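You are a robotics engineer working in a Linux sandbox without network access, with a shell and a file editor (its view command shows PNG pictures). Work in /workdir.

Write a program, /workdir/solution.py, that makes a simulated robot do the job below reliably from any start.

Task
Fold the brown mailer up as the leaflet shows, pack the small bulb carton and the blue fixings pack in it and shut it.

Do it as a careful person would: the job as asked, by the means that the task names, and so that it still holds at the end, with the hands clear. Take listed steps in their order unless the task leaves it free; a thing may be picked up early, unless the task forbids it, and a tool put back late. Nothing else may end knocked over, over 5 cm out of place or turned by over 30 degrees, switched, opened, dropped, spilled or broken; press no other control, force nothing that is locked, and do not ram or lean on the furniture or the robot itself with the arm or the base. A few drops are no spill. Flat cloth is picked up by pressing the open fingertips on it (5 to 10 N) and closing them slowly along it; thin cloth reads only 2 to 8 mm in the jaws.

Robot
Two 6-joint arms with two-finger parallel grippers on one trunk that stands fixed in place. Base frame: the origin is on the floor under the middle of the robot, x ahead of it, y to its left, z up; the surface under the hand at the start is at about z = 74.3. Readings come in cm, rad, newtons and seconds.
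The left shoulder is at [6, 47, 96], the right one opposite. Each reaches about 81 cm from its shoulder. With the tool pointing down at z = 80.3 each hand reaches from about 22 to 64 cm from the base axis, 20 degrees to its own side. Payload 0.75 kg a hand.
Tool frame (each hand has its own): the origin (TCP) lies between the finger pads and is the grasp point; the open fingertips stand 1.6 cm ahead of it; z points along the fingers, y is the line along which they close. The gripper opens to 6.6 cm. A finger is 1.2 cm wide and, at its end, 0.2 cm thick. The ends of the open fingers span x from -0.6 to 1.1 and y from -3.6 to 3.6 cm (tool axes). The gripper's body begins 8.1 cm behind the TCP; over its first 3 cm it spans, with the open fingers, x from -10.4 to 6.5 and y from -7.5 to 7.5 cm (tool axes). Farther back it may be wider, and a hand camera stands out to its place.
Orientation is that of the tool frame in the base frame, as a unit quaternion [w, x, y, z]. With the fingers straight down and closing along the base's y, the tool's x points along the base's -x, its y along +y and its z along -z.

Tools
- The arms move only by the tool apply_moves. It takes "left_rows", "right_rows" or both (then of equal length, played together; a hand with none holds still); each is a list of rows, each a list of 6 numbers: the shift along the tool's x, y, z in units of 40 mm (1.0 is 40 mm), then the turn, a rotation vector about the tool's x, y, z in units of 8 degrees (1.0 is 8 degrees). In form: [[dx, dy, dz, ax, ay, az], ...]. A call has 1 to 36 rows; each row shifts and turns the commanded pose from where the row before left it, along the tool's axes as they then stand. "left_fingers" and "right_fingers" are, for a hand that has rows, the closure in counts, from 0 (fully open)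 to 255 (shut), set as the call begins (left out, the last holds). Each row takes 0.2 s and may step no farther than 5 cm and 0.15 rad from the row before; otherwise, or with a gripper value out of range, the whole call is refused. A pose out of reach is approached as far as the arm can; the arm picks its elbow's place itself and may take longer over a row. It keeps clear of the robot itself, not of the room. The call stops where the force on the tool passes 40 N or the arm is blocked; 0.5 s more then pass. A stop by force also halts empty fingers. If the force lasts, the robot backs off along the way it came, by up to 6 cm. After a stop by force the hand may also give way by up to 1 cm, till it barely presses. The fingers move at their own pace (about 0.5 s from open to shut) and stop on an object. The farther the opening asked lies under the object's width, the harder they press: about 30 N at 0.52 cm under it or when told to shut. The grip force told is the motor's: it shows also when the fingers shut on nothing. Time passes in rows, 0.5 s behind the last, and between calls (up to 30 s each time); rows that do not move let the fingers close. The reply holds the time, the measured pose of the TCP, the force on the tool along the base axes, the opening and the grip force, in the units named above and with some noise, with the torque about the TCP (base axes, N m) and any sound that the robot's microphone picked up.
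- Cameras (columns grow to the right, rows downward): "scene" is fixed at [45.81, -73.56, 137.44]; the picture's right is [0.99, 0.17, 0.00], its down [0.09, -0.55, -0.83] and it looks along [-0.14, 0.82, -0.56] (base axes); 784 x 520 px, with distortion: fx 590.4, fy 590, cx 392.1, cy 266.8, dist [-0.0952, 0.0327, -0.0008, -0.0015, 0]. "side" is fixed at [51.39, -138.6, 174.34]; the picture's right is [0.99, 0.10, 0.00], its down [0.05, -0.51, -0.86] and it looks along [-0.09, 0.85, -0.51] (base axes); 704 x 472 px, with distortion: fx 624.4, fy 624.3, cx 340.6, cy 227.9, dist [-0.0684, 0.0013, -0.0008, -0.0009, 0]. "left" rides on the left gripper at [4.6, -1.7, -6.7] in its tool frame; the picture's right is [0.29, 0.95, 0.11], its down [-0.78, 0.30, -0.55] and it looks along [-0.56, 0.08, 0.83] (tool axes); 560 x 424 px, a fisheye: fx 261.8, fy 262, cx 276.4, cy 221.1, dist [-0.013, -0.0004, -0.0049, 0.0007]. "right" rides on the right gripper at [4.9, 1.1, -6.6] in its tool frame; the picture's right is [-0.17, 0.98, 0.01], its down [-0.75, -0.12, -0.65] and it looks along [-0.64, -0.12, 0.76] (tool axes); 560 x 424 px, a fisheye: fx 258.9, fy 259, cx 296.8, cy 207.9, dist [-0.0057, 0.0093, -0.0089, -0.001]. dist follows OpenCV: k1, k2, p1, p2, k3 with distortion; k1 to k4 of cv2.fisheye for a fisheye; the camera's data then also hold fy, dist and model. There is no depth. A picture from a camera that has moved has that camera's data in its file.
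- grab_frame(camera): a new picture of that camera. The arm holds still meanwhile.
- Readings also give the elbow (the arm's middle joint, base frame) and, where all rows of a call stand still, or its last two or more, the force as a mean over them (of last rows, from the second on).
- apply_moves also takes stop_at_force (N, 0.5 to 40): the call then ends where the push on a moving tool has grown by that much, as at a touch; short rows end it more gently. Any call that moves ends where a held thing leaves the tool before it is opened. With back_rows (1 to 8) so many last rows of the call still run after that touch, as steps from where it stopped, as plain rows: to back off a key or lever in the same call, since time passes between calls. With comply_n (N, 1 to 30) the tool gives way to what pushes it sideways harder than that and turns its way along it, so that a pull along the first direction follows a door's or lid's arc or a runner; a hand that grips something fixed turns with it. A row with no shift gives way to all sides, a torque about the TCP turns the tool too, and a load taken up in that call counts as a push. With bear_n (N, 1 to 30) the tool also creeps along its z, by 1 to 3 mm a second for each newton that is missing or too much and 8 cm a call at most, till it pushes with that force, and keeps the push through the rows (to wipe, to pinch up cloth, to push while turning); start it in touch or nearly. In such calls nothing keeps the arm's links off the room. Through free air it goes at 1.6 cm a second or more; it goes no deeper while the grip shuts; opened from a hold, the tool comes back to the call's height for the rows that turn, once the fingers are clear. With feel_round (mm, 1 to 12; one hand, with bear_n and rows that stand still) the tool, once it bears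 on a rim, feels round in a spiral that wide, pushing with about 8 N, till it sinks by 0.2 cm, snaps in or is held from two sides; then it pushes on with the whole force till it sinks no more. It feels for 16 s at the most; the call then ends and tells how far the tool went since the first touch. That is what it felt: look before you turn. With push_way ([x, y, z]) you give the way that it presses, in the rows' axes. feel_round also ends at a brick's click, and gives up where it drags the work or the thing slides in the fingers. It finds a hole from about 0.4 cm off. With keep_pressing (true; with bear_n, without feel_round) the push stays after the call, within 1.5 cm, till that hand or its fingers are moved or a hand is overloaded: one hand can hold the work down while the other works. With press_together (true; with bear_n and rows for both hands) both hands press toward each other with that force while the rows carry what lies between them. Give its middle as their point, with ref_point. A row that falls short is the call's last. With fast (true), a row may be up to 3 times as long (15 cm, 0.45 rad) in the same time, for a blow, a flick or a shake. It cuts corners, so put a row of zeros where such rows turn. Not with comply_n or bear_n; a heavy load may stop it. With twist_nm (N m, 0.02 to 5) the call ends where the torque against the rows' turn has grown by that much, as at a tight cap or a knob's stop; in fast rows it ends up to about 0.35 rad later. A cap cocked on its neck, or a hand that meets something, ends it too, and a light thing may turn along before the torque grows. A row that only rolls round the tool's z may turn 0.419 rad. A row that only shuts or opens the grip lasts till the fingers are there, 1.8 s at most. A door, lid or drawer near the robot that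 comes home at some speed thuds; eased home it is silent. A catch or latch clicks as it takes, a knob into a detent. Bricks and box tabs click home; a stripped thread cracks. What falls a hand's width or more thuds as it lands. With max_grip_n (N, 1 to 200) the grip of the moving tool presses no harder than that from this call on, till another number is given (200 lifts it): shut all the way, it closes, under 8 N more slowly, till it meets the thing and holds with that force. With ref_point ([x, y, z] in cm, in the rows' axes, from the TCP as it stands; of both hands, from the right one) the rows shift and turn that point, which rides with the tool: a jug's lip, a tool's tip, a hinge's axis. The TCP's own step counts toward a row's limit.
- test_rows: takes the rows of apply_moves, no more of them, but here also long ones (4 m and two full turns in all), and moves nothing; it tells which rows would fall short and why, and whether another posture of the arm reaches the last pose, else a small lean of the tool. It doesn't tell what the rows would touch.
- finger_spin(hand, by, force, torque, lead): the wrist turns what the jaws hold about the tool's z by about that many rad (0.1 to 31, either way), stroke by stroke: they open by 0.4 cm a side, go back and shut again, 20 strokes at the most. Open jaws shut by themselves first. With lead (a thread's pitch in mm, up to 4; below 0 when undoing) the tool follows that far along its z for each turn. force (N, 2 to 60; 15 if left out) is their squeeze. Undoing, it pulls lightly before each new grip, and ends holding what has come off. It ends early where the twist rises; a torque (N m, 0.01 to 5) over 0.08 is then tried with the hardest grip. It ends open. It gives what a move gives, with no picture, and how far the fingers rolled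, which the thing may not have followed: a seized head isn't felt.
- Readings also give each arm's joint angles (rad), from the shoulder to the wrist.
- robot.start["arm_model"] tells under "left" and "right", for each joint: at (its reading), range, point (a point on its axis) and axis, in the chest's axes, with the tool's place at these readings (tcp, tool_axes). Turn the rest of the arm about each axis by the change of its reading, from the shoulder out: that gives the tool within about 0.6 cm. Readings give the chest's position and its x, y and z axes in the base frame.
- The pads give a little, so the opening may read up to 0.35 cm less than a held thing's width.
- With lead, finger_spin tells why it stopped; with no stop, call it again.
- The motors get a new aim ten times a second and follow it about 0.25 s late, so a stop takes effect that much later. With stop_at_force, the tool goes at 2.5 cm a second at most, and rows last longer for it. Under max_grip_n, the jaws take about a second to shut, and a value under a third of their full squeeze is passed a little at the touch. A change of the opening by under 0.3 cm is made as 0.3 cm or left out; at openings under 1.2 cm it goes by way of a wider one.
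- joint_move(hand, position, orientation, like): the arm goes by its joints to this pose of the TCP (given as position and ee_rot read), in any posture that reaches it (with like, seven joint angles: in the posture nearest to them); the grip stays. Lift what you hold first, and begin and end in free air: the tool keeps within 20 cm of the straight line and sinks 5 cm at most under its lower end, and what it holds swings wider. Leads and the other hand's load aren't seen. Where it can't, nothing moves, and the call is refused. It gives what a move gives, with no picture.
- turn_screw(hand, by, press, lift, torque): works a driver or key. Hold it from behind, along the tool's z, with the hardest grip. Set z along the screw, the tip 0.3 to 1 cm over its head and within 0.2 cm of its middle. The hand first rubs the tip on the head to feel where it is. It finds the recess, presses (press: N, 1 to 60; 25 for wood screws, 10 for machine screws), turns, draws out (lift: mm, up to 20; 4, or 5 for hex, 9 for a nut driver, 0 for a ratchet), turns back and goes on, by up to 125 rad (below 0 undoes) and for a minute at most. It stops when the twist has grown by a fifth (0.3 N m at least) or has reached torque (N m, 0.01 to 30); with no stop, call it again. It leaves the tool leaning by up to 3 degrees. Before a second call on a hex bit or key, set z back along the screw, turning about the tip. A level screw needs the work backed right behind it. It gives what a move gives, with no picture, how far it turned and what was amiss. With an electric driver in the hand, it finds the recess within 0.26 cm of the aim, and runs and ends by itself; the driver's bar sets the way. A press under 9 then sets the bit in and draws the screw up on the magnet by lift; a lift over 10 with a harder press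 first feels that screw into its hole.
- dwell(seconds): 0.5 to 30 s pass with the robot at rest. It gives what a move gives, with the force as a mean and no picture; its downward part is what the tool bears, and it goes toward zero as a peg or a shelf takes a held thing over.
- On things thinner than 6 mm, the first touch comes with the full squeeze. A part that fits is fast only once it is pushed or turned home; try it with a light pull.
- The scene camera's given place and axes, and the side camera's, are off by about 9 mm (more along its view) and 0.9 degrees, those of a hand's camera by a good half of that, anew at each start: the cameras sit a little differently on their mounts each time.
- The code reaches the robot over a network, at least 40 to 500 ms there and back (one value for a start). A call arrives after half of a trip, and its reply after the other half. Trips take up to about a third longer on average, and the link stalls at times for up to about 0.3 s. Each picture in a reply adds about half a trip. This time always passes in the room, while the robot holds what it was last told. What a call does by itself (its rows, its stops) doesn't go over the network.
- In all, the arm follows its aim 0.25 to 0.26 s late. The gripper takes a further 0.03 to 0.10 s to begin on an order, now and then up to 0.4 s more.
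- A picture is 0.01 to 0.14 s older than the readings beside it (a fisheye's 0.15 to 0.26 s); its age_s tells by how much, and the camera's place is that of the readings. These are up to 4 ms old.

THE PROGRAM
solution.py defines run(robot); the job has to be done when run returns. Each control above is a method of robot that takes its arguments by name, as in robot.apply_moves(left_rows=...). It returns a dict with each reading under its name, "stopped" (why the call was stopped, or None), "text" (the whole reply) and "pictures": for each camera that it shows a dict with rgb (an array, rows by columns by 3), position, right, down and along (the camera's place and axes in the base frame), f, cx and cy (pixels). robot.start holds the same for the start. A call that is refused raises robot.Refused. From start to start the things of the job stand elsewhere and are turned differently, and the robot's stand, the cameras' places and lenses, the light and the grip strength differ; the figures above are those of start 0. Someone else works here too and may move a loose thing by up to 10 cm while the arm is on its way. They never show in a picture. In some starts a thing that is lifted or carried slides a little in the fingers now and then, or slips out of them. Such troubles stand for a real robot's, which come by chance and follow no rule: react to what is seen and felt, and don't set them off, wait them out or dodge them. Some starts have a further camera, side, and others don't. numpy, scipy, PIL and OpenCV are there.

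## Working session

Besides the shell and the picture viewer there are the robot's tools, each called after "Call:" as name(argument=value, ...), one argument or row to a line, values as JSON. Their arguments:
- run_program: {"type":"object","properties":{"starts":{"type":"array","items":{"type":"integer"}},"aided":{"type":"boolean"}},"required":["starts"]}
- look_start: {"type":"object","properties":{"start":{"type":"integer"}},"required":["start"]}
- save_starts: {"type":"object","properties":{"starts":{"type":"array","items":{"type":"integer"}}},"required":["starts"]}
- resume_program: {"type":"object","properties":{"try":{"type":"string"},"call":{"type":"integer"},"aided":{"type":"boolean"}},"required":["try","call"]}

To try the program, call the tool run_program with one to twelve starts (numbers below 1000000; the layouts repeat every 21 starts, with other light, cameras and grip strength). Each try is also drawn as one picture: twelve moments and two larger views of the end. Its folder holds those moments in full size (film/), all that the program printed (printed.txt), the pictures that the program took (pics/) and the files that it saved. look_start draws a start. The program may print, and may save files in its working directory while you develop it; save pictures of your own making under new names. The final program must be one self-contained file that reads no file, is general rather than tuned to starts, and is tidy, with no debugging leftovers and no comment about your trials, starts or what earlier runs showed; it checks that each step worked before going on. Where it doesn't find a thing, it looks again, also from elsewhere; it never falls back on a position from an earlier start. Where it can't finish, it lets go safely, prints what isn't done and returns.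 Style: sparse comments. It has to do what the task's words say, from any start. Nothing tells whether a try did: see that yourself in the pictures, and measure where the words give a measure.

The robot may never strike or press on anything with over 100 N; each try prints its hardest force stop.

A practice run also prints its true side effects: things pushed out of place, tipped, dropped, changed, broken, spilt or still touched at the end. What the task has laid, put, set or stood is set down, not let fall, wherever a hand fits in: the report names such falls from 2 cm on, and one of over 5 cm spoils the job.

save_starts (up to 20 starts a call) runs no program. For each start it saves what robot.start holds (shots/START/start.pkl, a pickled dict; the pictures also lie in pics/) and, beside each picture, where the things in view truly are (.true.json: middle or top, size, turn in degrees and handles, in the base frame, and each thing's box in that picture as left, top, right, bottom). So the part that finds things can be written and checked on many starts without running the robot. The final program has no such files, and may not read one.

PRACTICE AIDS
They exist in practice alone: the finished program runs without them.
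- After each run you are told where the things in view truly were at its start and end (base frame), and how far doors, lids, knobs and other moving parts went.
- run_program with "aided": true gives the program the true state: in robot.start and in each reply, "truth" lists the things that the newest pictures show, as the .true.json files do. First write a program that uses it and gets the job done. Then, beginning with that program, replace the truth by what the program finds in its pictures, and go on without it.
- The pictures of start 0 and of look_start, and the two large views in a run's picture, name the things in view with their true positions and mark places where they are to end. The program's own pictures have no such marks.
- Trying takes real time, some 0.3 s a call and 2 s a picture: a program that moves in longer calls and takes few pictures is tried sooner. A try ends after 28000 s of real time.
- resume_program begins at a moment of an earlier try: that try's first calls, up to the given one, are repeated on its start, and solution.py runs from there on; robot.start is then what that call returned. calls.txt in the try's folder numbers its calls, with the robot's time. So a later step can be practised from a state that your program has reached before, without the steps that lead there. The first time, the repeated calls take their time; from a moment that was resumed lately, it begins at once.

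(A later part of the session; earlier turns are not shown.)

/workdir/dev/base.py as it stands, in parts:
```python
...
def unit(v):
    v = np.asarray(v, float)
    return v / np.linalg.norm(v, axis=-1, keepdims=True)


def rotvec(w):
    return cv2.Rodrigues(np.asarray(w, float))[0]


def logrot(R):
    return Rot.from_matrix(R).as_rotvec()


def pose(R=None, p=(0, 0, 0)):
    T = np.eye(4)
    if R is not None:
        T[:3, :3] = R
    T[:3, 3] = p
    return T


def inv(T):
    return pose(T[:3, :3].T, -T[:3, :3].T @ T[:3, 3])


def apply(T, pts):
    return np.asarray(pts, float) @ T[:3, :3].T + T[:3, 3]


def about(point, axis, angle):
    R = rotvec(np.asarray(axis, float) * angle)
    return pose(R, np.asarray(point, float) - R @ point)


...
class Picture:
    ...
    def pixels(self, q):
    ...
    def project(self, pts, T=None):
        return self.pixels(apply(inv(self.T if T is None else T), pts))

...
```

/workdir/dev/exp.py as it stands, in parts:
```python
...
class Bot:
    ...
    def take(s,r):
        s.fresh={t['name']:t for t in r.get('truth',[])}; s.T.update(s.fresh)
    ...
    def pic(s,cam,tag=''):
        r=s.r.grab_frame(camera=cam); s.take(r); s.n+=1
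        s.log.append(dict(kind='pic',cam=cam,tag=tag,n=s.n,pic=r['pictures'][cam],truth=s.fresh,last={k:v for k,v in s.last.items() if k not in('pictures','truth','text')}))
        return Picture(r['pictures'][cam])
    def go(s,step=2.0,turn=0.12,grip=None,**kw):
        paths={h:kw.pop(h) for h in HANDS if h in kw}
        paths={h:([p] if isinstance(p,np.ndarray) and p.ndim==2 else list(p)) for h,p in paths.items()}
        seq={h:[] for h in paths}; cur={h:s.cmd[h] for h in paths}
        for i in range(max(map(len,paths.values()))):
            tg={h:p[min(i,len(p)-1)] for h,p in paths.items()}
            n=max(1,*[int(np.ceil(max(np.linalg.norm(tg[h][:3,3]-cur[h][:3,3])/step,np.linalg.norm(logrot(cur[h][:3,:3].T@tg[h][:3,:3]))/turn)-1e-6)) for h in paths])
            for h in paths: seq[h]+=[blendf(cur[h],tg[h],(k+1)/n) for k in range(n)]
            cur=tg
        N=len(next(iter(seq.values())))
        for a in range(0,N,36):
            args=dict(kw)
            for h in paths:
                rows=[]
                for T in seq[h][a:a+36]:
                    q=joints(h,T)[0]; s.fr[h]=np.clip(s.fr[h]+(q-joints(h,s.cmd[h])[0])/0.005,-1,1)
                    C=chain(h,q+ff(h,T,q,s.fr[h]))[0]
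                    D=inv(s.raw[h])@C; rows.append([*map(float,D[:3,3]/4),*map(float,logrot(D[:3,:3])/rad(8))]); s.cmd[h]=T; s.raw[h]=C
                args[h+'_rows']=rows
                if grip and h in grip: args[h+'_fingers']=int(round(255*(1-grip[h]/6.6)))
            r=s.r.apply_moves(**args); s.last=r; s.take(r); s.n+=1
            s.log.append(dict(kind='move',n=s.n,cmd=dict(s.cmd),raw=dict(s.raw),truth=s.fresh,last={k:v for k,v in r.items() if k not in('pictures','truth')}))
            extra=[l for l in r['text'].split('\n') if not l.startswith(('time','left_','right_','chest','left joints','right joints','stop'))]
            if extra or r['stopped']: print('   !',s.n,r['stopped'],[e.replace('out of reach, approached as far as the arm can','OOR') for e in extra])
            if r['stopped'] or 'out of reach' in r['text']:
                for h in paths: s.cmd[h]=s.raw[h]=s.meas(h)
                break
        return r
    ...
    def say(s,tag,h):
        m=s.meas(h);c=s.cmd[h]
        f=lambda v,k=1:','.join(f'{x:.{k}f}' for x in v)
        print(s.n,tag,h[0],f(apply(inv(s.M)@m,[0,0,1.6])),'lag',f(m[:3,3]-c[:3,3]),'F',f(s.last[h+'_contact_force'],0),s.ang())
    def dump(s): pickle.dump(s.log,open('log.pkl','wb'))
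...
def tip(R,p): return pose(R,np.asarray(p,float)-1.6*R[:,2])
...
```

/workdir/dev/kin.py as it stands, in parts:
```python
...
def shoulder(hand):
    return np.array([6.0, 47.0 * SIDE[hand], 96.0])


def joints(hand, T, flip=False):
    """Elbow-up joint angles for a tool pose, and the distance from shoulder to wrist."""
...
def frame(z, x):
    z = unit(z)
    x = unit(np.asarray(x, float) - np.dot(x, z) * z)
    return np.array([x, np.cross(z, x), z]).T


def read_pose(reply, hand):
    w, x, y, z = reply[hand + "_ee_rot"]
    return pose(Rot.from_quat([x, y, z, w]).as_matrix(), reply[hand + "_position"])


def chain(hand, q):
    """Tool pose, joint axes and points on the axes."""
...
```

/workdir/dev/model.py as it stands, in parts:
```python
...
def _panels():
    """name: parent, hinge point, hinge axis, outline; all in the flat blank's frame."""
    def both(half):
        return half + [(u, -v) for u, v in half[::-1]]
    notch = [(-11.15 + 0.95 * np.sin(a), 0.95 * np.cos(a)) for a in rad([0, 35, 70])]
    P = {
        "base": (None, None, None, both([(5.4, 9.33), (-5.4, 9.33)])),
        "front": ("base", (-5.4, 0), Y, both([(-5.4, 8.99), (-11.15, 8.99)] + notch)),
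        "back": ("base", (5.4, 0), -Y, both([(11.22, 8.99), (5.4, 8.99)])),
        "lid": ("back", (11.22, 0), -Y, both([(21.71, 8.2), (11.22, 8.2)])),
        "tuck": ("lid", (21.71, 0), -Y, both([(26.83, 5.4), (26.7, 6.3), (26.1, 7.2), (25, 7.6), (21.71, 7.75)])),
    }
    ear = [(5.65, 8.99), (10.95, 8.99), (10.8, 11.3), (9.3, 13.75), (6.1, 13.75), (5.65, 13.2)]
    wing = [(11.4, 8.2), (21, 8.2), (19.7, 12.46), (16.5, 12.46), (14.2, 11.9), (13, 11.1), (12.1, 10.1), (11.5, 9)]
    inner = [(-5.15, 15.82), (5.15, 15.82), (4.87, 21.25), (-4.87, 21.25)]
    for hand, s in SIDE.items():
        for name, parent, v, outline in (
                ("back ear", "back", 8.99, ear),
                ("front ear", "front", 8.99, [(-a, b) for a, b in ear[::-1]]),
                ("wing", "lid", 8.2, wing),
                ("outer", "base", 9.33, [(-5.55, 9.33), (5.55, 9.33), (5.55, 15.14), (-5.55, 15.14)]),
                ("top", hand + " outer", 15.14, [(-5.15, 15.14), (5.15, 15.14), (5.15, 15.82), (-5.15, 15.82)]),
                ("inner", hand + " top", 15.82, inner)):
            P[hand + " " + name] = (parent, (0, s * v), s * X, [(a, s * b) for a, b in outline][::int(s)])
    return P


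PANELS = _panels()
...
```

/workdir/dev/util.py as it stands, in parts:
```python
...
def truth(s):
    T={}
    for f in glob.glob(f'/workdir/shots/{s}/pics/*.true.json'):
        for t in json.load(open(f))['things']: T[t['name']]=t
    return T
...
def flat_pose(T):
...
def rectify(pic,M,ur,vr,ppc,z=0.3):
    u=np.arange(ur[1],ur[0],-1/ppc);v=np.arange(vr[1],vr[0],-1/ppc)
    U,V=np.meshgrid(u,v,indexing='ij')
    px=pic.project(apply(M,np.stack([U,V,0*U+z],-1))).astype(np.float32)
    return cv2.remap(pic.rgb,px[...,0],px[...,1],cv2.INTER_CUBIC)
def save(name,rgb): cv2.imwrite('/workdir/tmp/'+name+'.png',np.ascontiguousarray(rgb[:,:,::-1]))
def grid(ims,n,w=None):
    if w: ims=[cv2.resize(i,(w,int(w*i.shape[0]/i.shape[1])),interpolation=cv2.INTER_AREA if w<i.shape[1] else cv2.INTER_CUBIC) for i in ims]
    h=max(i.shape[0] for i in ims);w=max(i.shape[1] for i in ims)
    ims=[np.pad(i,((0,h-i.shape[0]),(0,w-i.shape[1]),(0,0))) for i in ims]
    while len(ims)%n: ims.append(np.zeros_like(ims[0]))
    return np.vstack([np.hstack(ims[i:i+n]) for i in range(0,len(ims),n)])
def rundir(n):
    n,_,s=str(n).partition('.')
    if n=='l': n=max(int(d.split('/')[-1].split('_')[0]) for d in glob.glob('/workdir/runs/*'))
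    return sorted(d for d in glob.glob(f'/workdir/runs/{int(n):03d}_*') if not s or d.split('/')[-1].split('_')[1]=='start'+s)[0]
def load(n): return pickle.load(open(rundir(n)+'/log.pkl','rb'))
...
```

```bash
cd /workdir; cat >> dev/exp.py <<'E'
def resume(b,run,n):
    L=[e for e in load(run) if e['n']<=n]
    for e in L: b.T.update(e['truth'])
    e=[e for e in L if e['kind']=='move'][-1]; b.cmd=dict(e['cmd']); b.raw=dict(e['raw']); b.n=n; b.log=L; b.last=e['last']; b.fresh=L[-1]['truth']
    if 'fr' in e: b.fr=dict(e['fr'])
    if hasattr(b.r,'bot') and 'T' in vars(b.r): b.r.T=dict(b.raw); b.r.tr=list(b.T.values()); b.r.n=n; b.r.g={h:b.last[h+'_opening'] for h in HANDS}
def dwell(b,t): b.last=b.r.dwell(seconds=t); b.take(b.last); b.n+=1
E
sed -i "s/cmd=dict(s.cmd),raw=dict(s.raw),/cmd=dict(s.cmd),raw=dict(s.raw),fr=dict(s.fr),/; s/if hasattr(b.r,'bot') and 'T' in vars(b.r)/if type(b.r).__name__=='Fake'/" dev/exp.py
sed -n 20,28p runs/016_start7/calls.txt | cut -c1-150
python3 - <<'E'
import sys; sys.path.insert(0,'/workdir/dev')
from exp import *
L=load(16); k=0
for e in L:
    if e['n'] in (9,19,29,39): k+=1
    e['n']+=k
print([(e['n'],e['kind'][0]) for e in L][18:28])
pickle.dump(L,open(rundir(16)+'/log.pkl','wb'))
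E
cat dev/head.txt - > solution.py <<'E'
def main(b):
    resume(b,16,26)
    b.M=M=flat_pose({k:v for k,v in b.fresh.items() if 'right lid' not in k}); W=lambda *p: apply(b.M,p); U,V=M[:3,0],M[:3,1]
    def F(p,t=35):
        RR=frame(V*np.sin(rad(t))-Z*np.cos(rad(t)),-U); return tip(RR,p-.45*RR[:,0])
    u=17.8
    arc=lambda a,r: W(u,-8.2-r*np.cos(rad(a)),r*np.sin(rad(a)))
    b.go(right=F(arc(20,5)),grip={'right':0})
    for A in (75,95,115,135,150,165,178):
        b.go(right=[F(arc(a,3.2)) for a in np.linspace(25,A,10)]); b.say(A,'right')
        b.go(right=[F(arc(a,3.2)) for a in np.linspace(A,25,6)]); b.say('rel','right')
        if A in (115,178):
            dwell(b,20); b.say('wait','right')
            b.go(right=[F(arc(a,3.2)) for a in np.linspace(25,A,10)]); dwell(b,20); b.say(A,'right'); b.pic('right')
            b.go(right=[F(arc(a,3.2)) for a in np.linspace(A,25,6)]); b.say('rel','right')
    b.pic('right')
E
python3 dev/dry.py 7
```

```text
20 42.1 s dwell
21 43.4 s apply_moves
22 44.6 s apply_moves
23 46.1 s apply_moves
24 47.9 s apply_moves
25 48.1 s grab_frame
26 50.8 s apply_moves
27 52.4 s apply_moves
28 53.9 s apply_moves
[(21, 'm'), (22, 'm'), (23, 'm'), (24, 'm'), (25, 'p'), (26, 'm'), (27, 'm'), (28, 'm'), (29, 'm'), (30, 'm')]
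calls 52 time 122
```

```bash
cd /workdir; sed -i "s/resume(b,16,26)/resume(b,16,24)/; s/b.go(right=F(arc(20,5)),grip/b.go(right=[F(arc(35,8)),F(arc(20,6))],step=.7,grip/" solution.py; python3 dev/dry.py 7
```

```text
calls 50 time 124
```

Call:
resume_program(
  try="016_start7",
  call=24,
  aided=true,
)

```text
start 7: the program ran to its end; ended at 175 s after 26 calls; force stops 0; side effects: spares box lid is still touched; picture: runs/017_start7/film.png
truly, at the start (base frame, cm): brown mailer middle [37.5, 1.9, 74.7], turned -97.0 degrees; small bulb carton middle [43.1, -37.7, 76.2], turned -83.0 degrees; brown mailer inside top [37.9, 1.8, 74.9], turned -97.0 degrees; blue fixings pack middle [31.7, 23.7, 75.5], turned -77.0 degrees; brown mailer right inner wall middle [35.4, -16.7, 74.7], turned to 0.0 degrees (shut 90.0, open 0.0); brown mailer right wall top middle [35.8, -13.5, 74.7], turned to 0.0 degrees (shut 90.0, open 0.0); brown mailer right outer wall middle [36.2, -10.3, 74.7], turned to -0.0 degrees (shut 90.0, open 0.0); brown mailer left front ear middle [30.7, 14.1, 74.7], turned to -0.0 degrees (shut 90.0, open 0.0); brown mailer right back ear middle [44.4, -10.3, 74.7], turned to 0.0 degrees (shut 90.0, open 0.0); brown mailer left outer wall middle [38.9, 14.0, 74.7], turned to -0.0 degrees (shut 90.0, open 0.0); brown mailer left wall top middle [39.3, 17.3, 74.7], turned to 0.0 degrees (shut 90.0, open 0.0); brown mailer left inner wall middle [39.7, 20.4, 74.7], turned to 0.0 degrees (shut 90.0, open 0.0); brown mailer right front ear middle [28.1, -8.5, 74.7], turned to -0.0 degrees (shut 90.0, open 0.0); brown mailer front wall middle [29.3, 2.8, 74.7], turned to 0.0 degrees (shut 90.0, open 0.0); brown mailer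 left back ear middle [46.9, 12.2, 74.7], turned to 0.0 degrees (shut 90.0, open 0.0); brown mailer right lid wing middle [52.8, -10.3, 74.7], turned to 0.0 degrees (shut 90.0, open 0.0)
truly, at the end (base frame, cm): brown mailer middle [38.1, 1.3, 74.8], turned -94.0 degrees; small bulb carton middle [43.1, -37.7, 76.2], turned -83.0 degrees; brown mailer inside top [38.5, 1.2, 74.9], turned -94.0 degrees; blue fixings pack middle [31.7, 23.7, 75.5], turned -77.0 degrees; brown mailer right lid wing middle [54.0, -7.6, 76.8], turned to 103.6 degrees (shut 90.0, open 0.0); brown mailer left lid wing middle [55.3, 10.4, 74.8], turned to 0.1 degrees (shut 90.0, open 0.0); brown mailer lid middle [54.5, 0.1, 74.7], turned to 0.0 degrees (shut 90.0, open 0.0); brown mailer left back ear middle [47.0, 12.0, 74.8], turned to 0.1 degrees (shut 90.0, open 0.0); brown mailer back wall middle [46.4, 0.7, 74.7], turned to -0.0 degrees (shut 90.0, open 0.0); brown mailer right back ear middle [45.5, -10.6, 74.8], turned to 0.1 degrees (shut 90.0, open 0.0); brown mailer tuck flap middle [62.3, -0.4, 74.8], turned to 0.5 degrees (shut 90.0, open 0.0); brown mailer left outer wall middle [39.0, 13.5, 74.8], turned to 0.0 degrees (shut 90.0, open 0.0); brown mailer left wall top middle [39.2, 16.7, 74.8], turned to -0.0 degrees (shut 90.0, open 0.0); brown mailer right outer wall middle [37.3, -11.0, 74.8], turned to -0.0 degrees (shut 90.0, open 0.0); brown mailer right wall top middle [37.0, -14.2, 74.8], turned to -0.0 degrees (shut 90.0, open 0.0); brown mailer left inner wall middle [39.4, 19.9, 74.8], turned to -0.0 degrees (shut 90.0, open 0.0)
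truly, parts that move: brown mailer right inner wall turns from 90 (shut) to 0 (open) degrees: 0 at the start, 0 to 0 on the way, -0 at the end; brown mailer right wall top turns from 90 (shut) to 0 (open) degrees: 0 at the start, 0 to 0 on the way, -0 at the end; brown mailer right outer wall turns from 90 (shut) to 0 (open) degrees: -0 at the start, -0 to -0 on the way, -0 at the end; brown mailer left front ear turns from 90 (shut) to 0 (open) degrees: -0 at the start, -0 to -0 on the way, -0 at the end; brown mailer right back ear turns from 90 (shut) to 0 (open) degrees: 0 at the start, 0 to 0.1 on the way, 0.1 at the end; brown mailer left outer wall turns from 90 (shut) to 0 (open) degrees: -0 at the start, -0 to -0 on the way, 0 at the end; brown mailer left wall top turns from 90 (shut) to 0 (open) degrees: 0 at the start, 0 to 0 on the way, -0 at the end; brown mailer left inner wall turns from 90 (shut) to 0 (open) degrees: 0 at the start, 0 to 0 on the way, -0 at the end
```

```bash
cd /workdir; dev/o -s 2: -w 480
```

```text
== runs/017_start7
26 75 r 18.7,-9.7,3.1 lag 0.4,-0.7,0.0 F -10,-7,4 M[38.1, 1.3, 74.8] -94.0 t0 rw=70
27 rel r 18.3,-11.2,1.4 lag 0.1,-0.1,0.0 F 4,1,1 rw=46
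28 95 r 18.6,-8.5,3.0 lag 0.3,-0.5,-0.2 F -11,-8,3 rw=86
29 rel r 18.2,-11.1,1.2 lag -0.0,-0.0,-0.1 F 6,2,-0 rw=46
30 115 r 18.7,-7.4,2.8 lag 0.4,-0.6,-0.1 F -11,-7,3 rw=103
31 rel r 18.2,-11.0,1.3 lag -0.1,0.1,-0.1 F 6,3,-1 rw=51
32 wait r 18.1,-11.0,1.2 lag -0.1,0.1,-0.2 F 6,2,-1 rw=51
34 115 r 18.6,-7.3,2.8 lag 0.3,-0.5,-0.1 F -11,-8,2 rw=104
36 rel r 18.3,-10.9,1.4 lag 0.1,0.2,0.1 F 6,2,0 rw=61
37 135 r 18.8,-6.4,2.3 lag 0.5,-0.5,0.1 F -11,-9,4 rw=122
38 rel r 18.0,-11.1,0.9 lag -0.2,0.0,-0.5 F 7,4,-2 rw=65
39 150 r 18.7,-5.6,1.7 lag 0.4,-0.2,0.1 F -11,-7,4 rw=139
40 rel r 18.2,-11.1,0.9 lag -0.1,0.1,-0.5 F 7,4,-1 rw=72
41 165 r 18.4,-5.1,1.1 lag 0.2,-0.0,0.3 F -10,-6,5 rw=154
42 rel r 18.2,-11.2,1.0 lag -0.1,-0.0,-0.3 F 7,4,-2 rw=80
43 178 r 18.6,-4.8,0.5 lag 0.3,0.2,0.4 F 2,-0,2 rw=167
44 rel r 18.1,-11.3,0.7 lag -0.1,-0.2,-0.7 F 9,4,-4 rw=88
45 wait r 18.1,-11.3,0.7 lag -0.1,-0.2,-0.7 F 9,4,-3 rw=88
47 178 r 18.4,-4.8,0.2 lag 0.1,0.2,0.1 F -11,-8,5 rw=172
49 rel r 18.1,-10.9,1.0 lag -0.2,0.2,-0.3 F 9,4,-2 rw=104
3
```

```bash
cd /workdir; cat dev/head.txt - > solution.py <<'E'
import time
def main(b):
    resume(b,16,24)
    b.M=M=flat_pose({k:v for k,v in b.fresh.items() if 'right lid' not in k}); W=lambda *p: apply(b.M,p); U,V=M[:3,0],M[:3,1]
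    def F(p,t=35):
        RR=frame(V*np.sin(rad(t))-Z*np.cos(rad(t)),-U); return tip(RR,p-.45*RR[:,0])
    u=17.8
    arc=lambda a,r: W(u,-8.2-r*np.cos(rad(a)),r*np.sin(rad(a)))
    w=lambda: b.fresh['brown mailer right lid wing']['now']
    b.go(right=[F(arc(35,8)),F(arc(20,6))],step=.7,grip={'right':0})
    A=150
    for t in (0,0,0,3,6,10,20,30,60,120):
        b.go(right=[F(arc(a,3.2)) for a in np.linspace(25,A,8)]); t0=time.time()
        for k in range(0,t,30): dwell(b,min(t,30))
        a=w(); t0=time.time()-t0
        b.go(right=[F(arc(a,3.2)) for a in np.linspace(A,25,8)]); print(t,a,w(),round(w()/a,3),round(t0))
    b.go(right=[F(arc(25,6)),F(arc(90,6),10),F(arc(140,5),5),F(arc(150,3.6),0)],step=1)
    for A in (100,80,60,40,20,5):
        b.go(right=[F(arc(a,3.6),0) for a in np.linspace(150,A,8)]); a=w()
        b.go(right=[F(arc(a,3.6),0) for a in np.linspace(A,150,8)]); print('back',a,w())
E
python3 dev/dry.py 7
```

```text
Traceback (most recent call last):
  File "/workdir/dev/dry.py", line 35, in <module>
    with contextlib.redirect_stdout(io.StringIO() if len(sys.argv)<3 else sys.stdout): solution.main(b)
                                                                                       ~~~~~~~~~~~~~^^^
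  File "/workdir/solution.py", line 24, in main
    b.go(right=[F(arc(a,3.2)) for a in np.linspace(A,25,8)]); print(t,a,w(),round(w()/a,3),round(t0))
                                                                                  ~~~^~
ZeroDivisionError: float division by zero
```

```bash
cd /workdir; sed -i 's#w()/a,3#w()/(a+1e-6),3#' solution.py; python3 dev/dry.py 7
```

```text
call 57: {'rfar': '60.6', 'rq1': '1.32', 'hands': (1.4, 'l.d405/r.rail')}
call 58: {'rfar': '60.6', 'rq1': '1.26', 'hands': (1.9, 'l.d405/r.rail')}
call 59: {'rfar': '60.6', 'rq1': '1.32', 'hands': (1.8, 'l.d405/r.rail')}
call 60: {'rfar': '60.6', 'rq1': '1.26', 'hands': (1.8, 'l.d405/r.rail')}
call 61: {'rfar': '60.6', 'rq1': '1.32', 'hands': (1.8, 'l.d405/r.rail')}
call 62: {'rfar': '60.6', 'rq1': '1.29', 'hands': (1.8, 'l.d405/r.rail')}
call 63: {'rfar': '60.6', 'rq1': '1.32', 'hands': (1.8, 'l.d405/r.rail')}
call 64: {'rfar': '60.6', 'rq1': '1.31', 'hands': (1.8, 'l.d405/r.rail')}
call 65: {'rfar': '60.6', 'rq1': '1.32', 'hands': (1.8, 'l.d405/r.rail')}
call 66: {'rfar': '60.6', 'rq1': '1.33', 'hands': (1.8, 'l.d405/r.rail')}
call 67: {'rfar': '60.6', 'rq1': '1.32', 'hands': (1.8, 'l.d405/r.rail')}
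call 68: {'rfar': '60.6', 'rq1': '1.35', 'hands': (1.8, 'l.d405/r.rail')}
call 69: {'rfar': '60.6', 'rq1': '1.32', 'hands': (1.8, 'l.d405/r.rail')}
calls 69 time 330
```

Call:
resume_program(
  try="016_start7",
  call=24,
  aided=true,
)

```text
start 7: the program ran to its end; ended at 383 s after 45 calls; force stops 0; side effects: spares box lid is still touched; spares box right dust is still touched; picture: runs/018_start7/film.png
truly, at the start (base frame, cm): brown mailer middle [37.5, 1.9, 74.7], turned -97.0 degrees; small bulb carton middle [43.1, -37.7, 76.2], turned -83.0 degrees; brown mailer inside top [37.9, 1.8, 74.9], turned -97.0 degrees; blue fixings pack middle [31.7, 23.7, 75.5], turned -77.0 degrees; brown mailer right inner wall middle [35.4, -16.7, 74.7], turned to 0.0 degrees (shut 90.0, open 0.0); brown mailer right wall top middle [35.8, -13.5, 74.7], turned to 0.0 degrees (shut 90.0, open 0.0); brown mailer right outer wall middle [36.2, -10.3, 74.7], turned to -0.0 degrees (shut 90.0, open 0.0); brown mailer left front ear middle [30.7, 14.1, 74.7], turned to -0.0 degrees (shut 90.0, open 0.0); brown mailer right back ear middle [44.4, -10.3, 74.7], turned to 0.0 degrees (shut 90.0, open 0.0); brown mailer left outer wall middle [38.9, 14.0, 74.7], turned to -0.0 degrees (shut 90.0, open 0.0); brown mailer left wall top middle [39.3, 17.3, 74.7], turned to 0.0 degrees (shut 90.0, open 0.0); brown mailer left inner wall middle [39.7, 20.4, 74.7], turned to 0.0 degrees (shut 90.0, open 0.0); brown mailer right front ear middle [28.1, -8.5, 74.7], turned to -0.0 degrees (shut 90.0, open 0.0); brown mailer front wall middle [29.3, 2.8, 74.7], turned to 0.0 degrees (shut 90.0, open 0.0); brown mailer left back ear middle [46.9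, 12.2, 74.7], turned to 0.0 degrees (shut 90.0, open 0.0); brown mailer right lid wing middle [52.8, -10.3, 74.7], turned to 0.0 degrees (shut 90.0, open 0.0)
truly, at the end (base frame, cm): brown mailer middle [38.1, 1.3, 74.8], turned -94.0 degrees; small bulb carton middle [43.1, -37.7, 76.2], turned -83.0 degrees; brown mailer inside top [38.5, 1.2, 74.9], turned -94.0 degrees; blue fixings pack middle [31.7, 23.7, 75.5], turned -77.0 degrees; brown mailer right lid wing middle [53.9, -9.9, 75.7], turned to 27.1 degrees (shut 90.0, open 0.0); brown mailer left lid wing middle [55.3, 10.4, 74.8], turned to 0.1 degrees (shut 90.0, open 0.0); brown mailer lid middle [54.5, 0.1, 74.7], turned to 0.0 degrees (shut 90.0, open 0.0); brown mailer left back ear middle [47.0, 12.0, 74.8], turned to 0.1 degrees (shut 90.0, open 0.0); brown mailer back wall middle [46.4, 0.7, 74.7], turned to -0.0 degrees (shut 90.0, open 0.0); brown mailer right back ear middle [45.5, -10.6, 74.8], turned to 0.1 degrees (shut 90.0, open 0.0); brown mailer tuck flap middle [62.3, -0.4, 74.8], turned to 0.5 degrees (shut 90.0, open 0.0); brown mailer left outer wall middle [39.0, 13.5, 74.8], turned to 0.0 degrees (shut 90.0, open 0.0); brown mailer right outer wall middle [37.3, -11.0, 74.8], turned to -0.0 degrees (shut 90.0, open 0.0); brown mailer left wall top middle [39.2, 16.7, 74.8], turned to -0.0 degrees (shut 90.0, open 0.0); brown mailer right wall top middle [37.0, -14.2, 74.8], turned to -0.0 degrees (shut 90.0, open 0.0); brown mailer right inner wall middle [36.8, -17.4, 74.8], turned to 0.0 degrees (shut 90.0, open 0.0)
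truly, parts that move: brown mailer right inner wall turns from 90 (shut) to 0 (open) degrees: 0 at the start, 0 to 0 on the way, 0 at the end; brown mailer right wall top turns from 90 (shut) to 0 (open) degrees: 0 at the start, 0 to 0 on the way, -0 at the end; brown mailer right outer wall turns from 90 (shut) to 0 (open) degrees: -0 at the start, -0 to -0 on the way, -0 at the end; brown mailer left front ear turns from 90 (shut) to 0 (open) degrees: -0 at the start, -0 to -0 on the way, -0 at the end; brown mailer right back ear turns from 90 (shut) to 0 (open) degrees: 0 at the start, 0 to 0.1 on the way, 0.1 at the end; brown mailer left outer wall turns from 90 (shut) to 0 (open) degrees: -0 at the start, -0 to -0 on the way, 0 at the end; brown mailer left wall top turns from 90 (shut) to 0 (open) degrees: 0 at the start, 0 to 0 on the way, -0 at the end; brown mailer left inner wall turns from 90 (shut) to 0 (open) degrees: 0 at the start, 0 to 0 on the way, 0 at the end
```

```bash
cd /workdir; dev/o
```

```text
== runs/018_start7
0 135.3 69.1 0.511 0
0 139.6 73.7 0.528 0
0 138.8 76.3 0.55 0
3 139.7 81.7 0.585 5
6 140.1 83.3 0.595 8
10 143.8 85.9 0.597 13
20 141.2 85.9 0.608 28
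30 144.2 86.0 0.596 39
60 141.5 86.0 0.608 79
120 141.7 86.0 0.607 202
 ! 57 None ['right hand OOR: row 14 (row 14: joint 2 at its end (1 is at the shoulder); short by 0.8 cm and 0.017 rad)']
back 69.1 69.1
 ! 61 None ['right hand OOR: row 8 (row 8: joint 2 at its end (1 is at the shoulder); short by 0.6 cm and 0.0 rad)']
back 69.1 69.1
back 68.9 102.1
 ! 65 None ['right hand OOR: row 8 (row 8: joint 2 at its end (1 is at the shoulder); short by 0.9 cm and 0.0 rad)']
back 86.0 96.8
 ! 67 None ['right hand OOR: row 8 (row 8: joint 2 at its end (1 is at the shoulder); short by 1.0 cm and 0.0 rad)']
back 86.0 91.3
 ! 68 None ['right hand OOR: row 3 (row 3: joint 2 at its end (1 is at the shoulder); short by 0.7 cm and 0.017 rad)']
 ! 69 None ['right hand OOR: row 4 (row 4: joint 2 at its end (1 is at the shoulder); short by 1.6 cm and 0.017 rad)']
back 83.7 27.2
```

```bash
cd /workdir; cat > dev/cal1.py <<'E'
from exp import *
from model import *
from scipy.ndimage import map_coordinates
def outline():
    P=[];N=[]
    polys=[np.array(p[3],np.float32) for p in PANELS.values()]
    for o in polys:
        sg=np.sign(cv2.contourArea(o,True))
        for a,b in zip(o,np.roll(o,-1,0)):
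            L=np.linalg.norm(b-a); t=(b-a)/L; n=sg*np.array([t[1],-t[0]]); k=int(L/.5)
            for s in (np.arange(k)+.5)/max(k,1):
                p=a+(b-a)*s
                if abs(p[1])>21.2:
                    if 2.1<abs(p[0])<3.6: p=p+n*.25
                    elif 1.6<abs(p[0])<4.05: continue
                if all(cv2.pointPolygonTest(q,tuple(map(float,p+n*.6)),True)<-.35 for q in polys): P.append(p);N.append(n)
    return np.c_[P,np.zeros(len(P))],np.c_[N,np.zeros(len(N))]
OP,ON=outline()
def feat(pic):
    f=cv2.GaussianBlur(pic.rgb.astype(np.float32),(0,0),.7)+4
    return (f[...,0]-f[...,1]),np.log(f[...,0]/f[...,1]),f.mean(2)
def match(pic,F,T,M,R):
    P=OP.copy(); c=apply(inv(M),T[:3,3]); P[:,2]=np.where(((c-P)*ON).sum(1)>0,0,.3)
    Q=apply(inv(T)@M,P); t=np.cross(Z,ON); px=pic.pixels(Q); d=pic.project(apply(M,P+.05*t),T)-px; n=unit(np.c_[d[:,1],-d[:,0]])
    n*=np.sign(((pic.project(apply(M,P+.05*ON),T)-px)*n).sum(1))[:,None]
    s=np.arange(-R-4,R+4.1,.5); S=px[:,None]+n[:,None]*s[None,:,None]
    D,A,L=[map_coordinates(f,[S[...,1],S[...,0]],order=1,cval=0) for f in F]
    g=A[:,6:-10]-A[:,10:-6]; ok=(A[:,:-16]>.13)&(A[:,16:]<-.06)&(L[:,:-16]>60)&(L[:,16:]>40)
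    g=np.where(ok,g,0); k=(g*(1-.3*np.abs(s[8:-8])/R)).argmax(1); i=np.arange(len(k))
    good=(g[i,k]>.08)&(Q[:,2]>.35*np.linalg.norm(Q,axis=1))
    seg=A[i[:,None],k[:,None]+np.arange(2,15)]; fr=(seg-seg[:,-1:])/(seg[:,:1]-seg[:,-1:]+1e-6)
    off=s[k+2]+.5*(np.clip(fr,0,1).sum(1)-.5)
    return P[good],(px+n*off[:,None])[good],n[good]
def fit(pic,M,T):
    F=feat(pic)
    for R in (30,30,20,12,8,5,3,3):
        P,px,n=match(pic,F,T,M,R)
        if len(P)<20: return None
        W=apply(M,P)
        for it in range(3):
            res=lambda T:((pic.project(W,T)-px)*n).sum(1)
            r=res(T); J=np.array([(res(T@pose(rotvec(e[:3]*1e-4),e[3:]*1e-4))-r)/1e-4 for e in np.eye(6)]).T
            w=1/(1+(r/(R/4))**2); H=J.T@(J*w[:,None])
            d=-np.linalg.solve(H+np.diag([300]*3+[1]*3)*R*R/10,J.T@(w*r)); T=T@pose(rotvec(d[:3]),d[3:])
    return dict(T=T,P=P,px=px,n=n,r=res(T),H=H)
if __name__=='__main__':
    D={}; ims=[]
    for run,s in (('6.6',6),('6.18',18),('3',7)):
        M=flat_pose(truth(s)); prev={}
        for e in load(run):
            if e['kind']=='move':
                for h in HANDS:
                    q=np.delete(e['last'][h+'_joint angles'],2)
                    if h not in prev: prev[h]=(q,0*q)
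                    elif np.abs(q-prev[h][0]).max()>.01: prev[h]=(q,q-prev[h][0])
            if e['kind']=='pic' and e['cam'] in HANDS and (run=='3' or e['tag']=='blank'):
                p=Picture(e['pic']); f=fit(p,M,p.T)
                if f is None: continue
                h=e['cam']; im=p.rgb.copy()
                for a,r in zip(f['px'],f['r']): cv2.circle(im,tuple(np.round(a).astype(int)),1,(255,0,0) if abs(r)>1 else (0,0,255),-1)
                ims.append(im); p.rgb=None
                f.update(pic=p,read=read_pose(e['last'],h),dq=prev[h][1] if h in prev else np.zeros(6),M=M); D.setdefault((s,h),[]).append(f)
    pickle.dump(D,open('/workdir/tmp/cal.pkl','wb')); save('a',grid(ims[::17][:6],3,480))
    for k,L in D.items(): print(k,len(L),[len(f['r']) for f in L],np.array([np.median(np.abs(f['r'])) for f in L]))
E
cd dev; time python3 cal1.py
```

```text
(6, 'left') 22 [111, 223, 217, 205, 65, 59, 153, 94, 144, 139, 120, 225, 214, 232, 127, 158, 183, 124, 80, 120, 140, 158] [0.15 0.24 0.19 0.16 0.11 0.09 0.16 0.18 0.19 0.22 0.2  0.15 0.25 0.18 0.22 0.27 0.19 0.14 0.21 0.23 0.17 0.18]
(6, 'right') 22 [215, 189, 179, 159, 181, 168, 193, 136, 108, 145, 127, 117, 85, 93, 118, 168, 180, 215, 173, 154, 128, 166] [0.25 0.18 0.15 0.19 0.21 0.18 0.22 0.23 0.26 0.24 0.18 0.2  0.27 0.18 0.24 0.24 0.21 0.2  0.39 0.3  0.15 0.2 ]
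(18, 'left') 22 [112, 226, 213, 214, 101, 54, 121, 127, 147, 157, 163, 237, 214, 212, 173, 125, 158, 164, 92, 135, 176, 145] [0.15 0.3  0.23 0.24 0.16 0.08 0.15 0.14 0.27 0.27 0.19 0.23 0.23 0.26 0.28 0.16 0.15 0.2  0.13 0.16 0.22 0.2 ]
(18, 'right') 22 [212, 193, 161, 159, 181, 175, 185, 149, 124, 164, 139, 128, 83, 100, 140, 148, 181, 206, 173, 147, 91, 95] [0.27 0.24 0.22 0.21 0.21 0.23 0.19 0.24 0.22 0.21 0.17 0.18 0.24 0.41 0.32 0.3  0.25 0.37 0.54 0.25 0.28 0.26]
(7, 'left') 10 [203, 187, 106, 122, 80, 206, 142, 142, 142, 142] [0.19 0.22 0.15 0.29 0.23 0.21 0.1  0.13 0.13 0.14]
(7, 'right') 10 [199, 147, 135, 108, 68, 151, 81, 103, 176, 101] [0.14 0.22 0.19 0.37 0.28 0.16 0.14 0.25 0.28 0.23]
real	0m4.465s
user	0m4.240s
sys	0m0.320s
```

View /workdir/tmp/a.png

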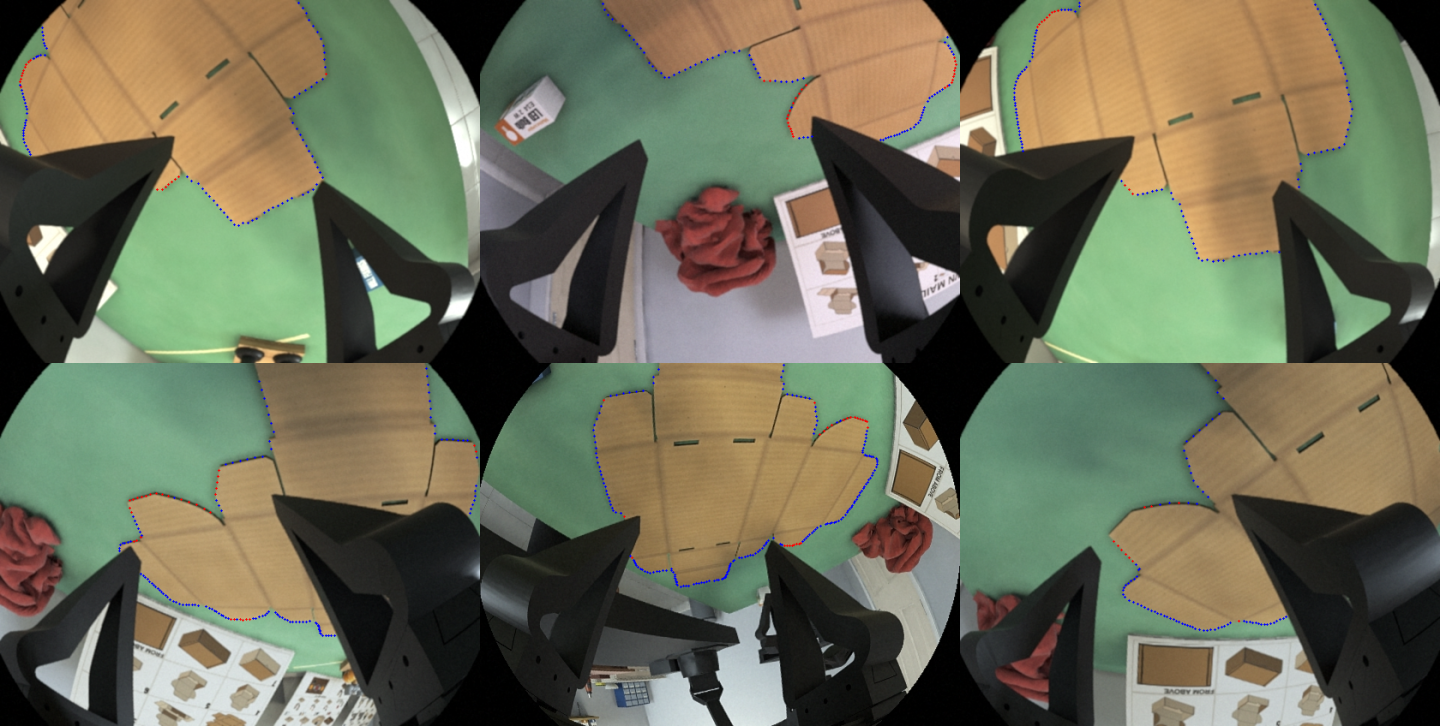

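```bash
cd /workdir/dev; cat > /workdir/tmp/t.py <<'E'
import sys; sys.path.insert(0,'/workdir/dev')
from cal1 import *
D=pickle.load(open('/workdir/tmp/cal.pkl','rb'))
acc=0;wt=0
for run,s in (('6.6',6),('6.18',18)):
    it={h:iter(D[s,h]) for h in HANDS}
    for e in load(run):
        if e['kind']=='pic' and e['cam'] in HANDS and e['tag']=='blank':
            f=next(it[e['cam']]); p=Picture(e['pic']); p.T=f['T']
            im=rectify(p,f['M'],(4,28),(-15,15),40).astype(np.float32)
            U,V=np.meshgrid(np.arange(28,4,-1/40),np.arange(15,-15,-1/40),indexing='ij'); c=apply(inv(f['M']),p.T[:3,3])
            w=(c[2]/np.sqrt((U-c[0])**2+(V-c[1])**2+c[2]**2)**3)**2*(im.mean(2)>70)
            acc=acc+im*w[...,None]; wt=wt+w
im=(acc/(wt[...,None]+1e-12)).astype(np.uint8)
for p in PANELS.values():
    o=np.array(p[3]); cv2.polylines(im,[np.round(np.c_[15-o[:,1],28-o[:,0]]*40).astype(np.int32)],True,(0,0,255),1)
for u in range(5,28):
    cv2.putText(im,str(u),(2,(28-u)*40+4),0,.4,(0,0,0))
    for v in range(-14,15): cv2.circle(im,((15-v)*40,(28-u)*40),1,(0,0,0),-1)
save('a',im)
E
python3 /workdir/tmp/t.py
```

```text
(no output)
```

View /workdir/tmp/a.png

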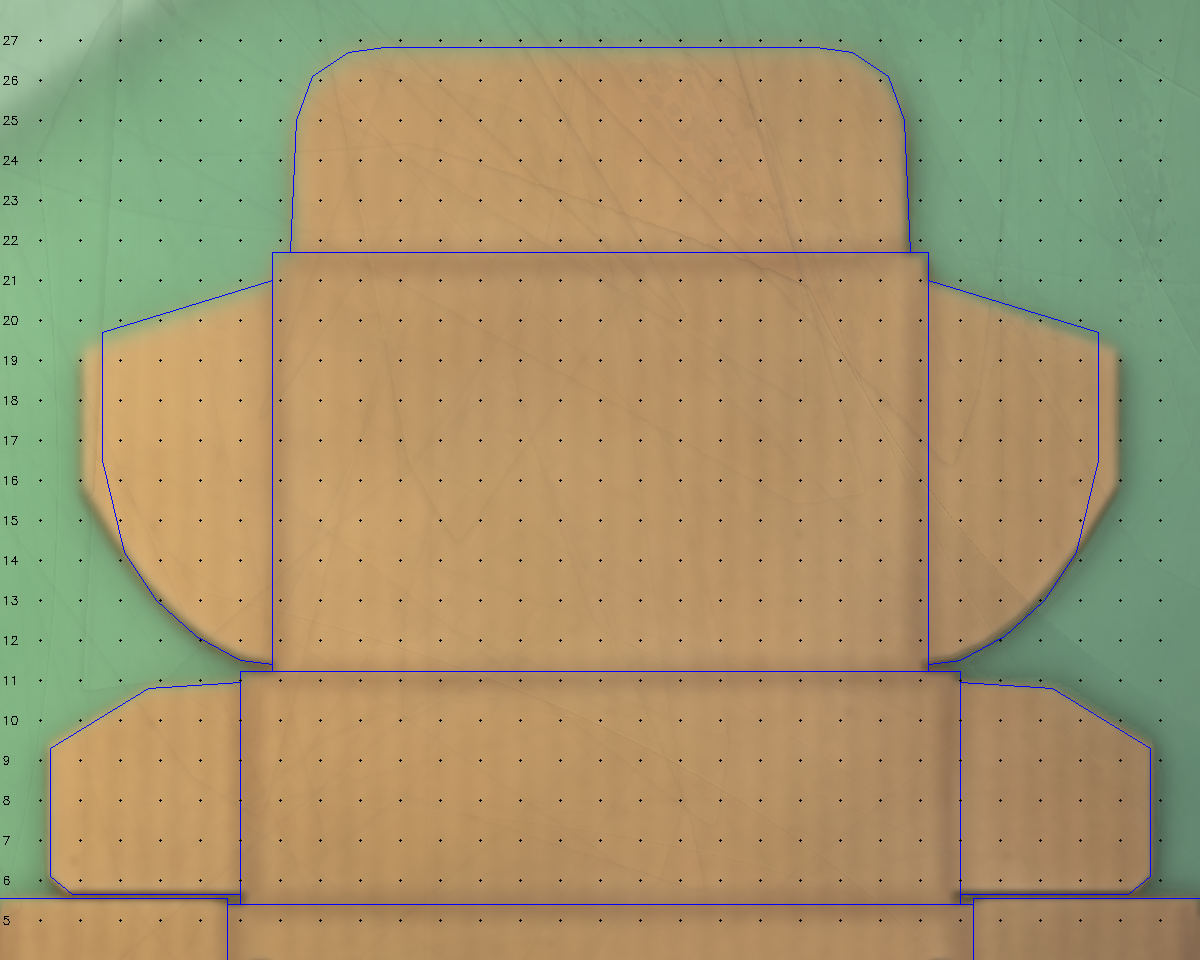

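```bash
cd /workdir/dev; python3 - <<'E'
from util import *
T=truth(7)
for n in ('right lid wing','right front ear','tuck flap','right inner wall','front wall'): print(T.get('brown mailer '+n))
s=open('model.py').read()
s=s.replace("wing = [(11.4, 8.2), (21, 8.2), (19.7, 12.46), (16.5, 12.46), (14.2, 11.9), (13, 11.1), (12.1, 10.1), (11.5, 9)]","wing = [(11.4, 8.2), (20.85, 8.2), (19.25, 12.92), (15.85, 12.92), (13.9, 11.7), (13, 11.05), (12.1, 10), (11.55, 9)]")
open('model.py','w').write(s)
E
python3 cal1.py >/dev/null
cat > cal2.py <<'E'
from exp import *
from scipy.optimize import least_squares
D=pickle.load(open('/workdir/tmp/cal.pkl','rb'))
def grav(h,q):
    T,ax,pt=chain(h,q)
    ms=[(pt[2]*.7+pt[1]*.3,.8,1),(pt[2]*.5+pt[3]*.5,.75,2),(apply(T,[-1,0,-11]),1.0,5)]
    return np.array([sum(m*np.cross(p-pt[j],-9.8*Z)@ax[j]/100 for p,m,k in ms if k>=j) for j in range(6)])
BL={'off':6,'mount':6,'base':6,'grav':5,'back':6,'gain':6,'gsign':2}
SG={'off':[.03]*6,'mount':[.01]*3+[.4]*3,'base':[.01]*3+[.3]*3,'grav':[.02]*5,'back':[.01]*6,'gain':[.01]*6,'gsign':[.01]*2}
def pred(h,f,P):
    q=f['q']; g=f['g']
    dq=P['off']+np.r_[0,P['grav']]*g+P['back']*np.sign(f['dq'])+P['gain']*(q-f['qm']); dq[[3,5]]+=P['gsign']*np.tanh(g[[3,5]]/.02)
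    B=about(shoulder(h),P['base'][:3],1); B[:3,3]+=P['base'][3:]
    return B@chain(h,q+dq)[0]@inv(f['read'])@f['pic'].T@pose(rotvec(P['mount'][:3]),P['mount'][3:])
def fitm(h,L,use):
    def un(x):
        P={k:np.zeros(n) for k,n in BL.items()}; i=0
        for k in use: P[k]=x[i:i+BL[k]]*SG[k]; i+=BL[k]
        return P
    def errs(P):
        E=[inv(f['T'])@pred(h,f,P) for f in L]; return np.array([np.r_[logrot(e[:3,:3]),e[:3,3]] for e in E])
    def res(x): return np.r_[np.concatenate([f['W']@e for f,e in zip(L,errs(un(x)))]),x]
    r=least_squares(res,np.zeros(sum(BL[k] for k in use))); return un(r.x),errs(un(r.x)),2*r.cost/len(L)/6
if __name__=='__main__':
  for (s,h),L in D.items():
    if s==7: continue
    for f in L:
        f['q']=joints(h,f['read'])[0]; f['g']=grav(h,f['q'])
        C=np.linalg.inv(f['H']+1e-3*np.eye(6))*.6**2+np.diag([.001]*3+[.03]*3)**2; f['W']=np.linalg.cholesky(np.linalg.inv(C)).T
    for f in L: f['qm']=np.mean([f['q'] for f in L],0)
    print(s,h)
    for use in (['off','mount'],['off','mount','base'],['off','mount','grav'],['off','mount','back'],['off','mount','gain'],['off','mount','gsign'],['off','mount','grav','back','gsign']):
        P,E,c=fitm(h,L,use); print('  ',use[2:],f'chi {c:.2f}',np.median(np.abs(E[:,:3]),0)*1000,np.median(np.abs(E[:,3:]),0)*10,*[np.round(P[k]*1000) for k in use[2:]])
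    print('   off',np.round(P['off']*1000),'mount',np.round(P['mount'][:3]*1000),P['mount'][3:])
E
time python3 cal2.py
```

```text
{'name': 'brown mailer right lid wing', 'centre': [52.8, -10.3, 74.7], 'handles': [[53.6, -12.4, 74.7]], 'moves': 'turns', 'axis': [-0.99, 0.11, 0.0], 'pivot': [52.8, -8.1, 74.7], 'now': 0.0, 'shut_open': [90.0, 0.0], 'box': [83, 163, 108, 204]}
{'name': 'brown mailer right front ear', 'centre': [28.1, -8.5, 74.7], 'handles': [[28.3, -10.4, 74.7]], 'moves': 'turns', 'axis': [-0.99, 0.11, 0.0], 'pivot': [28.2, -6.1, 74.7], 'now': -0.0, 'shut_open': [90.0, 0.0], 'box': [80, 14, 127, 66]}
None
{'name': 'brown mailer right inner wall', 'centre': [35.4, -16.7, 74.7], 'handles': [[35.2, -18.7, 74.7]], 'moves': 'turns', 'axis': [-0.99, 0.11, 0.0], 'pivot': [35.7, -13.8, 74.7], 'now': 0.0, 'shut_open': [90.0, 0.0], 'box': [32, 38, 89, 127]}
{'name': 'brown mailer front wall', 'centre': [29.3, 2.8, 74.7], 'moves': 'turns', 'axis': [0.11, 0.99, 0.0], 'pivot': [32.2, 2.5, 74.7], 'now': 0.0, 'shut_open': [90.0, 0.0], 'box': [104, -1, 255, 105]}
6 left
   [] chi 25.47 [7.24 5.59 6.84] [0.84 1.47 1.08]
   ['base'] chi 14.89 [4.28 3.57 5.88] [0.77 0.58 0.71] [  31.   25.    2. -937. -343. -377.]
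   ['grav'] chi 18.01 [8.03 5.08 4.77] [0.9  1.56 0.98] [  2.   3.  37.  16. -60.]
   ['back'] chi 15.83 [6.3  5.21 5.17] [0.8  1.58 0.73] [-1. -1. -3. -8. -4. -2.]
   ['gain'] chi 16.83 [8.49 5.98 5.39] [0.75 1.54 0.94] [ -4.  -4. -19. -22. -18.  -0.]
   ['gsign'] chi 18.96 [7.83 4.3  5.77] [1.1  1.36 0.89] [ 7. -4.]
   ['grav', 'back', 'gsign'] chi 13.42 [7.54 5.23 4.92] [0.71 1.64 0.94] [ 2.  4.  4.  2. 33.] [-0. -1. -2. -6. -4. -1.] [ 4. -3.]
   off [  1. -29.  10.  36. -46. -34.] mount [-5. -3. 15.] [-0.03  0.16 -0.34]
6 right
   [] chi 5.24 [1.62 2.66 2.  ] [0.74 0.53 0.51]
   ['base'] chi 4.14 [1.9  2.92 1.89] [0.54 0.48 0.43] [ -17.   11.   -1. -167.  272.  -16.]
   ['grav'] chi 4.54 [1.76 2.54 2.26] [0.76 0.64 0.58] [ -0.   1.  10.   6. -23.]
   ['back'] chi 3.99 [2.83 2.61 1.69] [0.73 0.45 0.5 ] [-0.  0. -0. -3. -2.  0.]
   ['gain'] chi 4.19 [2.01 2.02 1.93] [0.76 0.55 0.47] [-6. -7. -6. -6. -6. -0.]
   ['gsign'] chi 4.82 [1.67 2.5  2.2 ] [0.75 0.58 0.59] [ 2. -1.]
   ['grav', 'back', 'gsign'] chi 3.67 [2.49 2.68 1.44] [0.68 0.57 0.51] [-0.  3.  8.  4.  9.] [-0.  0. -0. -2. -2.  0.] [-1. -1.]
   off [ -1.   9. -15.  17.  -8. -13.] mount [-5. -0. -6.] [-0.37 -0.25  0.33]
18 left
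   [] chi 23.62 [8.29 5.11 6.33] [1.15 1.81 1.01]
   ['base'] chi 13.83 [3.91 3.54 5.08] [1.13 0.68 0.68] [  30.    8.    1. -624. -381. -333.]
   ['grav'] chi 20.77 [9.23 4.1  4.58] [1.36 1.9  0.98] [ 1.  4. 24.  7.  3.]
   ['back'] chi 18.42 [8.23 3.7  5.96] [1.08 1.62 0.92] [-1.  0. -2. -6. -3. -3.]
   ['gain'] chi 19.10 [9.46 3.2  6.72] [0.99 1.82 0.97] [-11. -14. -18. -15. -11.  -2.]
   ['gsign'] chi 21.80 [8.43 4.97 6.41] [1.25 1.86 0.97] [ 4. -0.]
   ['grav', 'back', 'gsign'] chi 17.55 [7.74 3.39 5.59] [1.27 1.58 1.01] [-0.  5. 12. -3. -7.] [-1.  0. -2. -5. -4. -3.] [0. 2.]
   off [  7.  -7.  -3.  -5. -23. -17.] mount [-3.  8.  6.] [ 0.05 -0.47 -0.89]
18 right
   [] chi 3.74 [2.35 2.1  1.42] [0.75 0.47 0.37]
   ['base'] chi 2.26 [1.66 1.63 1.02] [0.55 0.48 0.3 ] [ -13.    9.    1. -121.  484. -166.]
   ['grav'] chi 3.48 [2.14 1.96 1.46] [0.71 0.51 0.38] [-0. -1.  4.  9. 18.]
   ['back'] chi 3.21 [2.67 1.85 1.46] [0.56 0.48 0.39] [ 0. -1. -0. -1. -1.  2.]
   ['gain'] chi 3.36 [2.35 1.66 1.55] [0.62 0.41 0.35] [-7. -5. -1.  1. -2.  1.]
   ['gsign'] chi 3.68 [2.36 1.78 1.45] [0.71 0.49 0.38] [1. 1.]
   ['grav', 'back', 'gsign'] chi 3.07 [2.57 1.94 1.78] [0.54 0.46 0.37] [-0. -2. -1.  8. -1.] [ 0. -0. -0. -1. -0.  1.] [1. 0.]
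   off [ 23.  17. -10. -43.  -6.  55.] mount [-7. -5.  1.] [ 0.67  0.41 -0.48]
real	0m10.102s
user	0m10.215s
sys	0m0.048s
```

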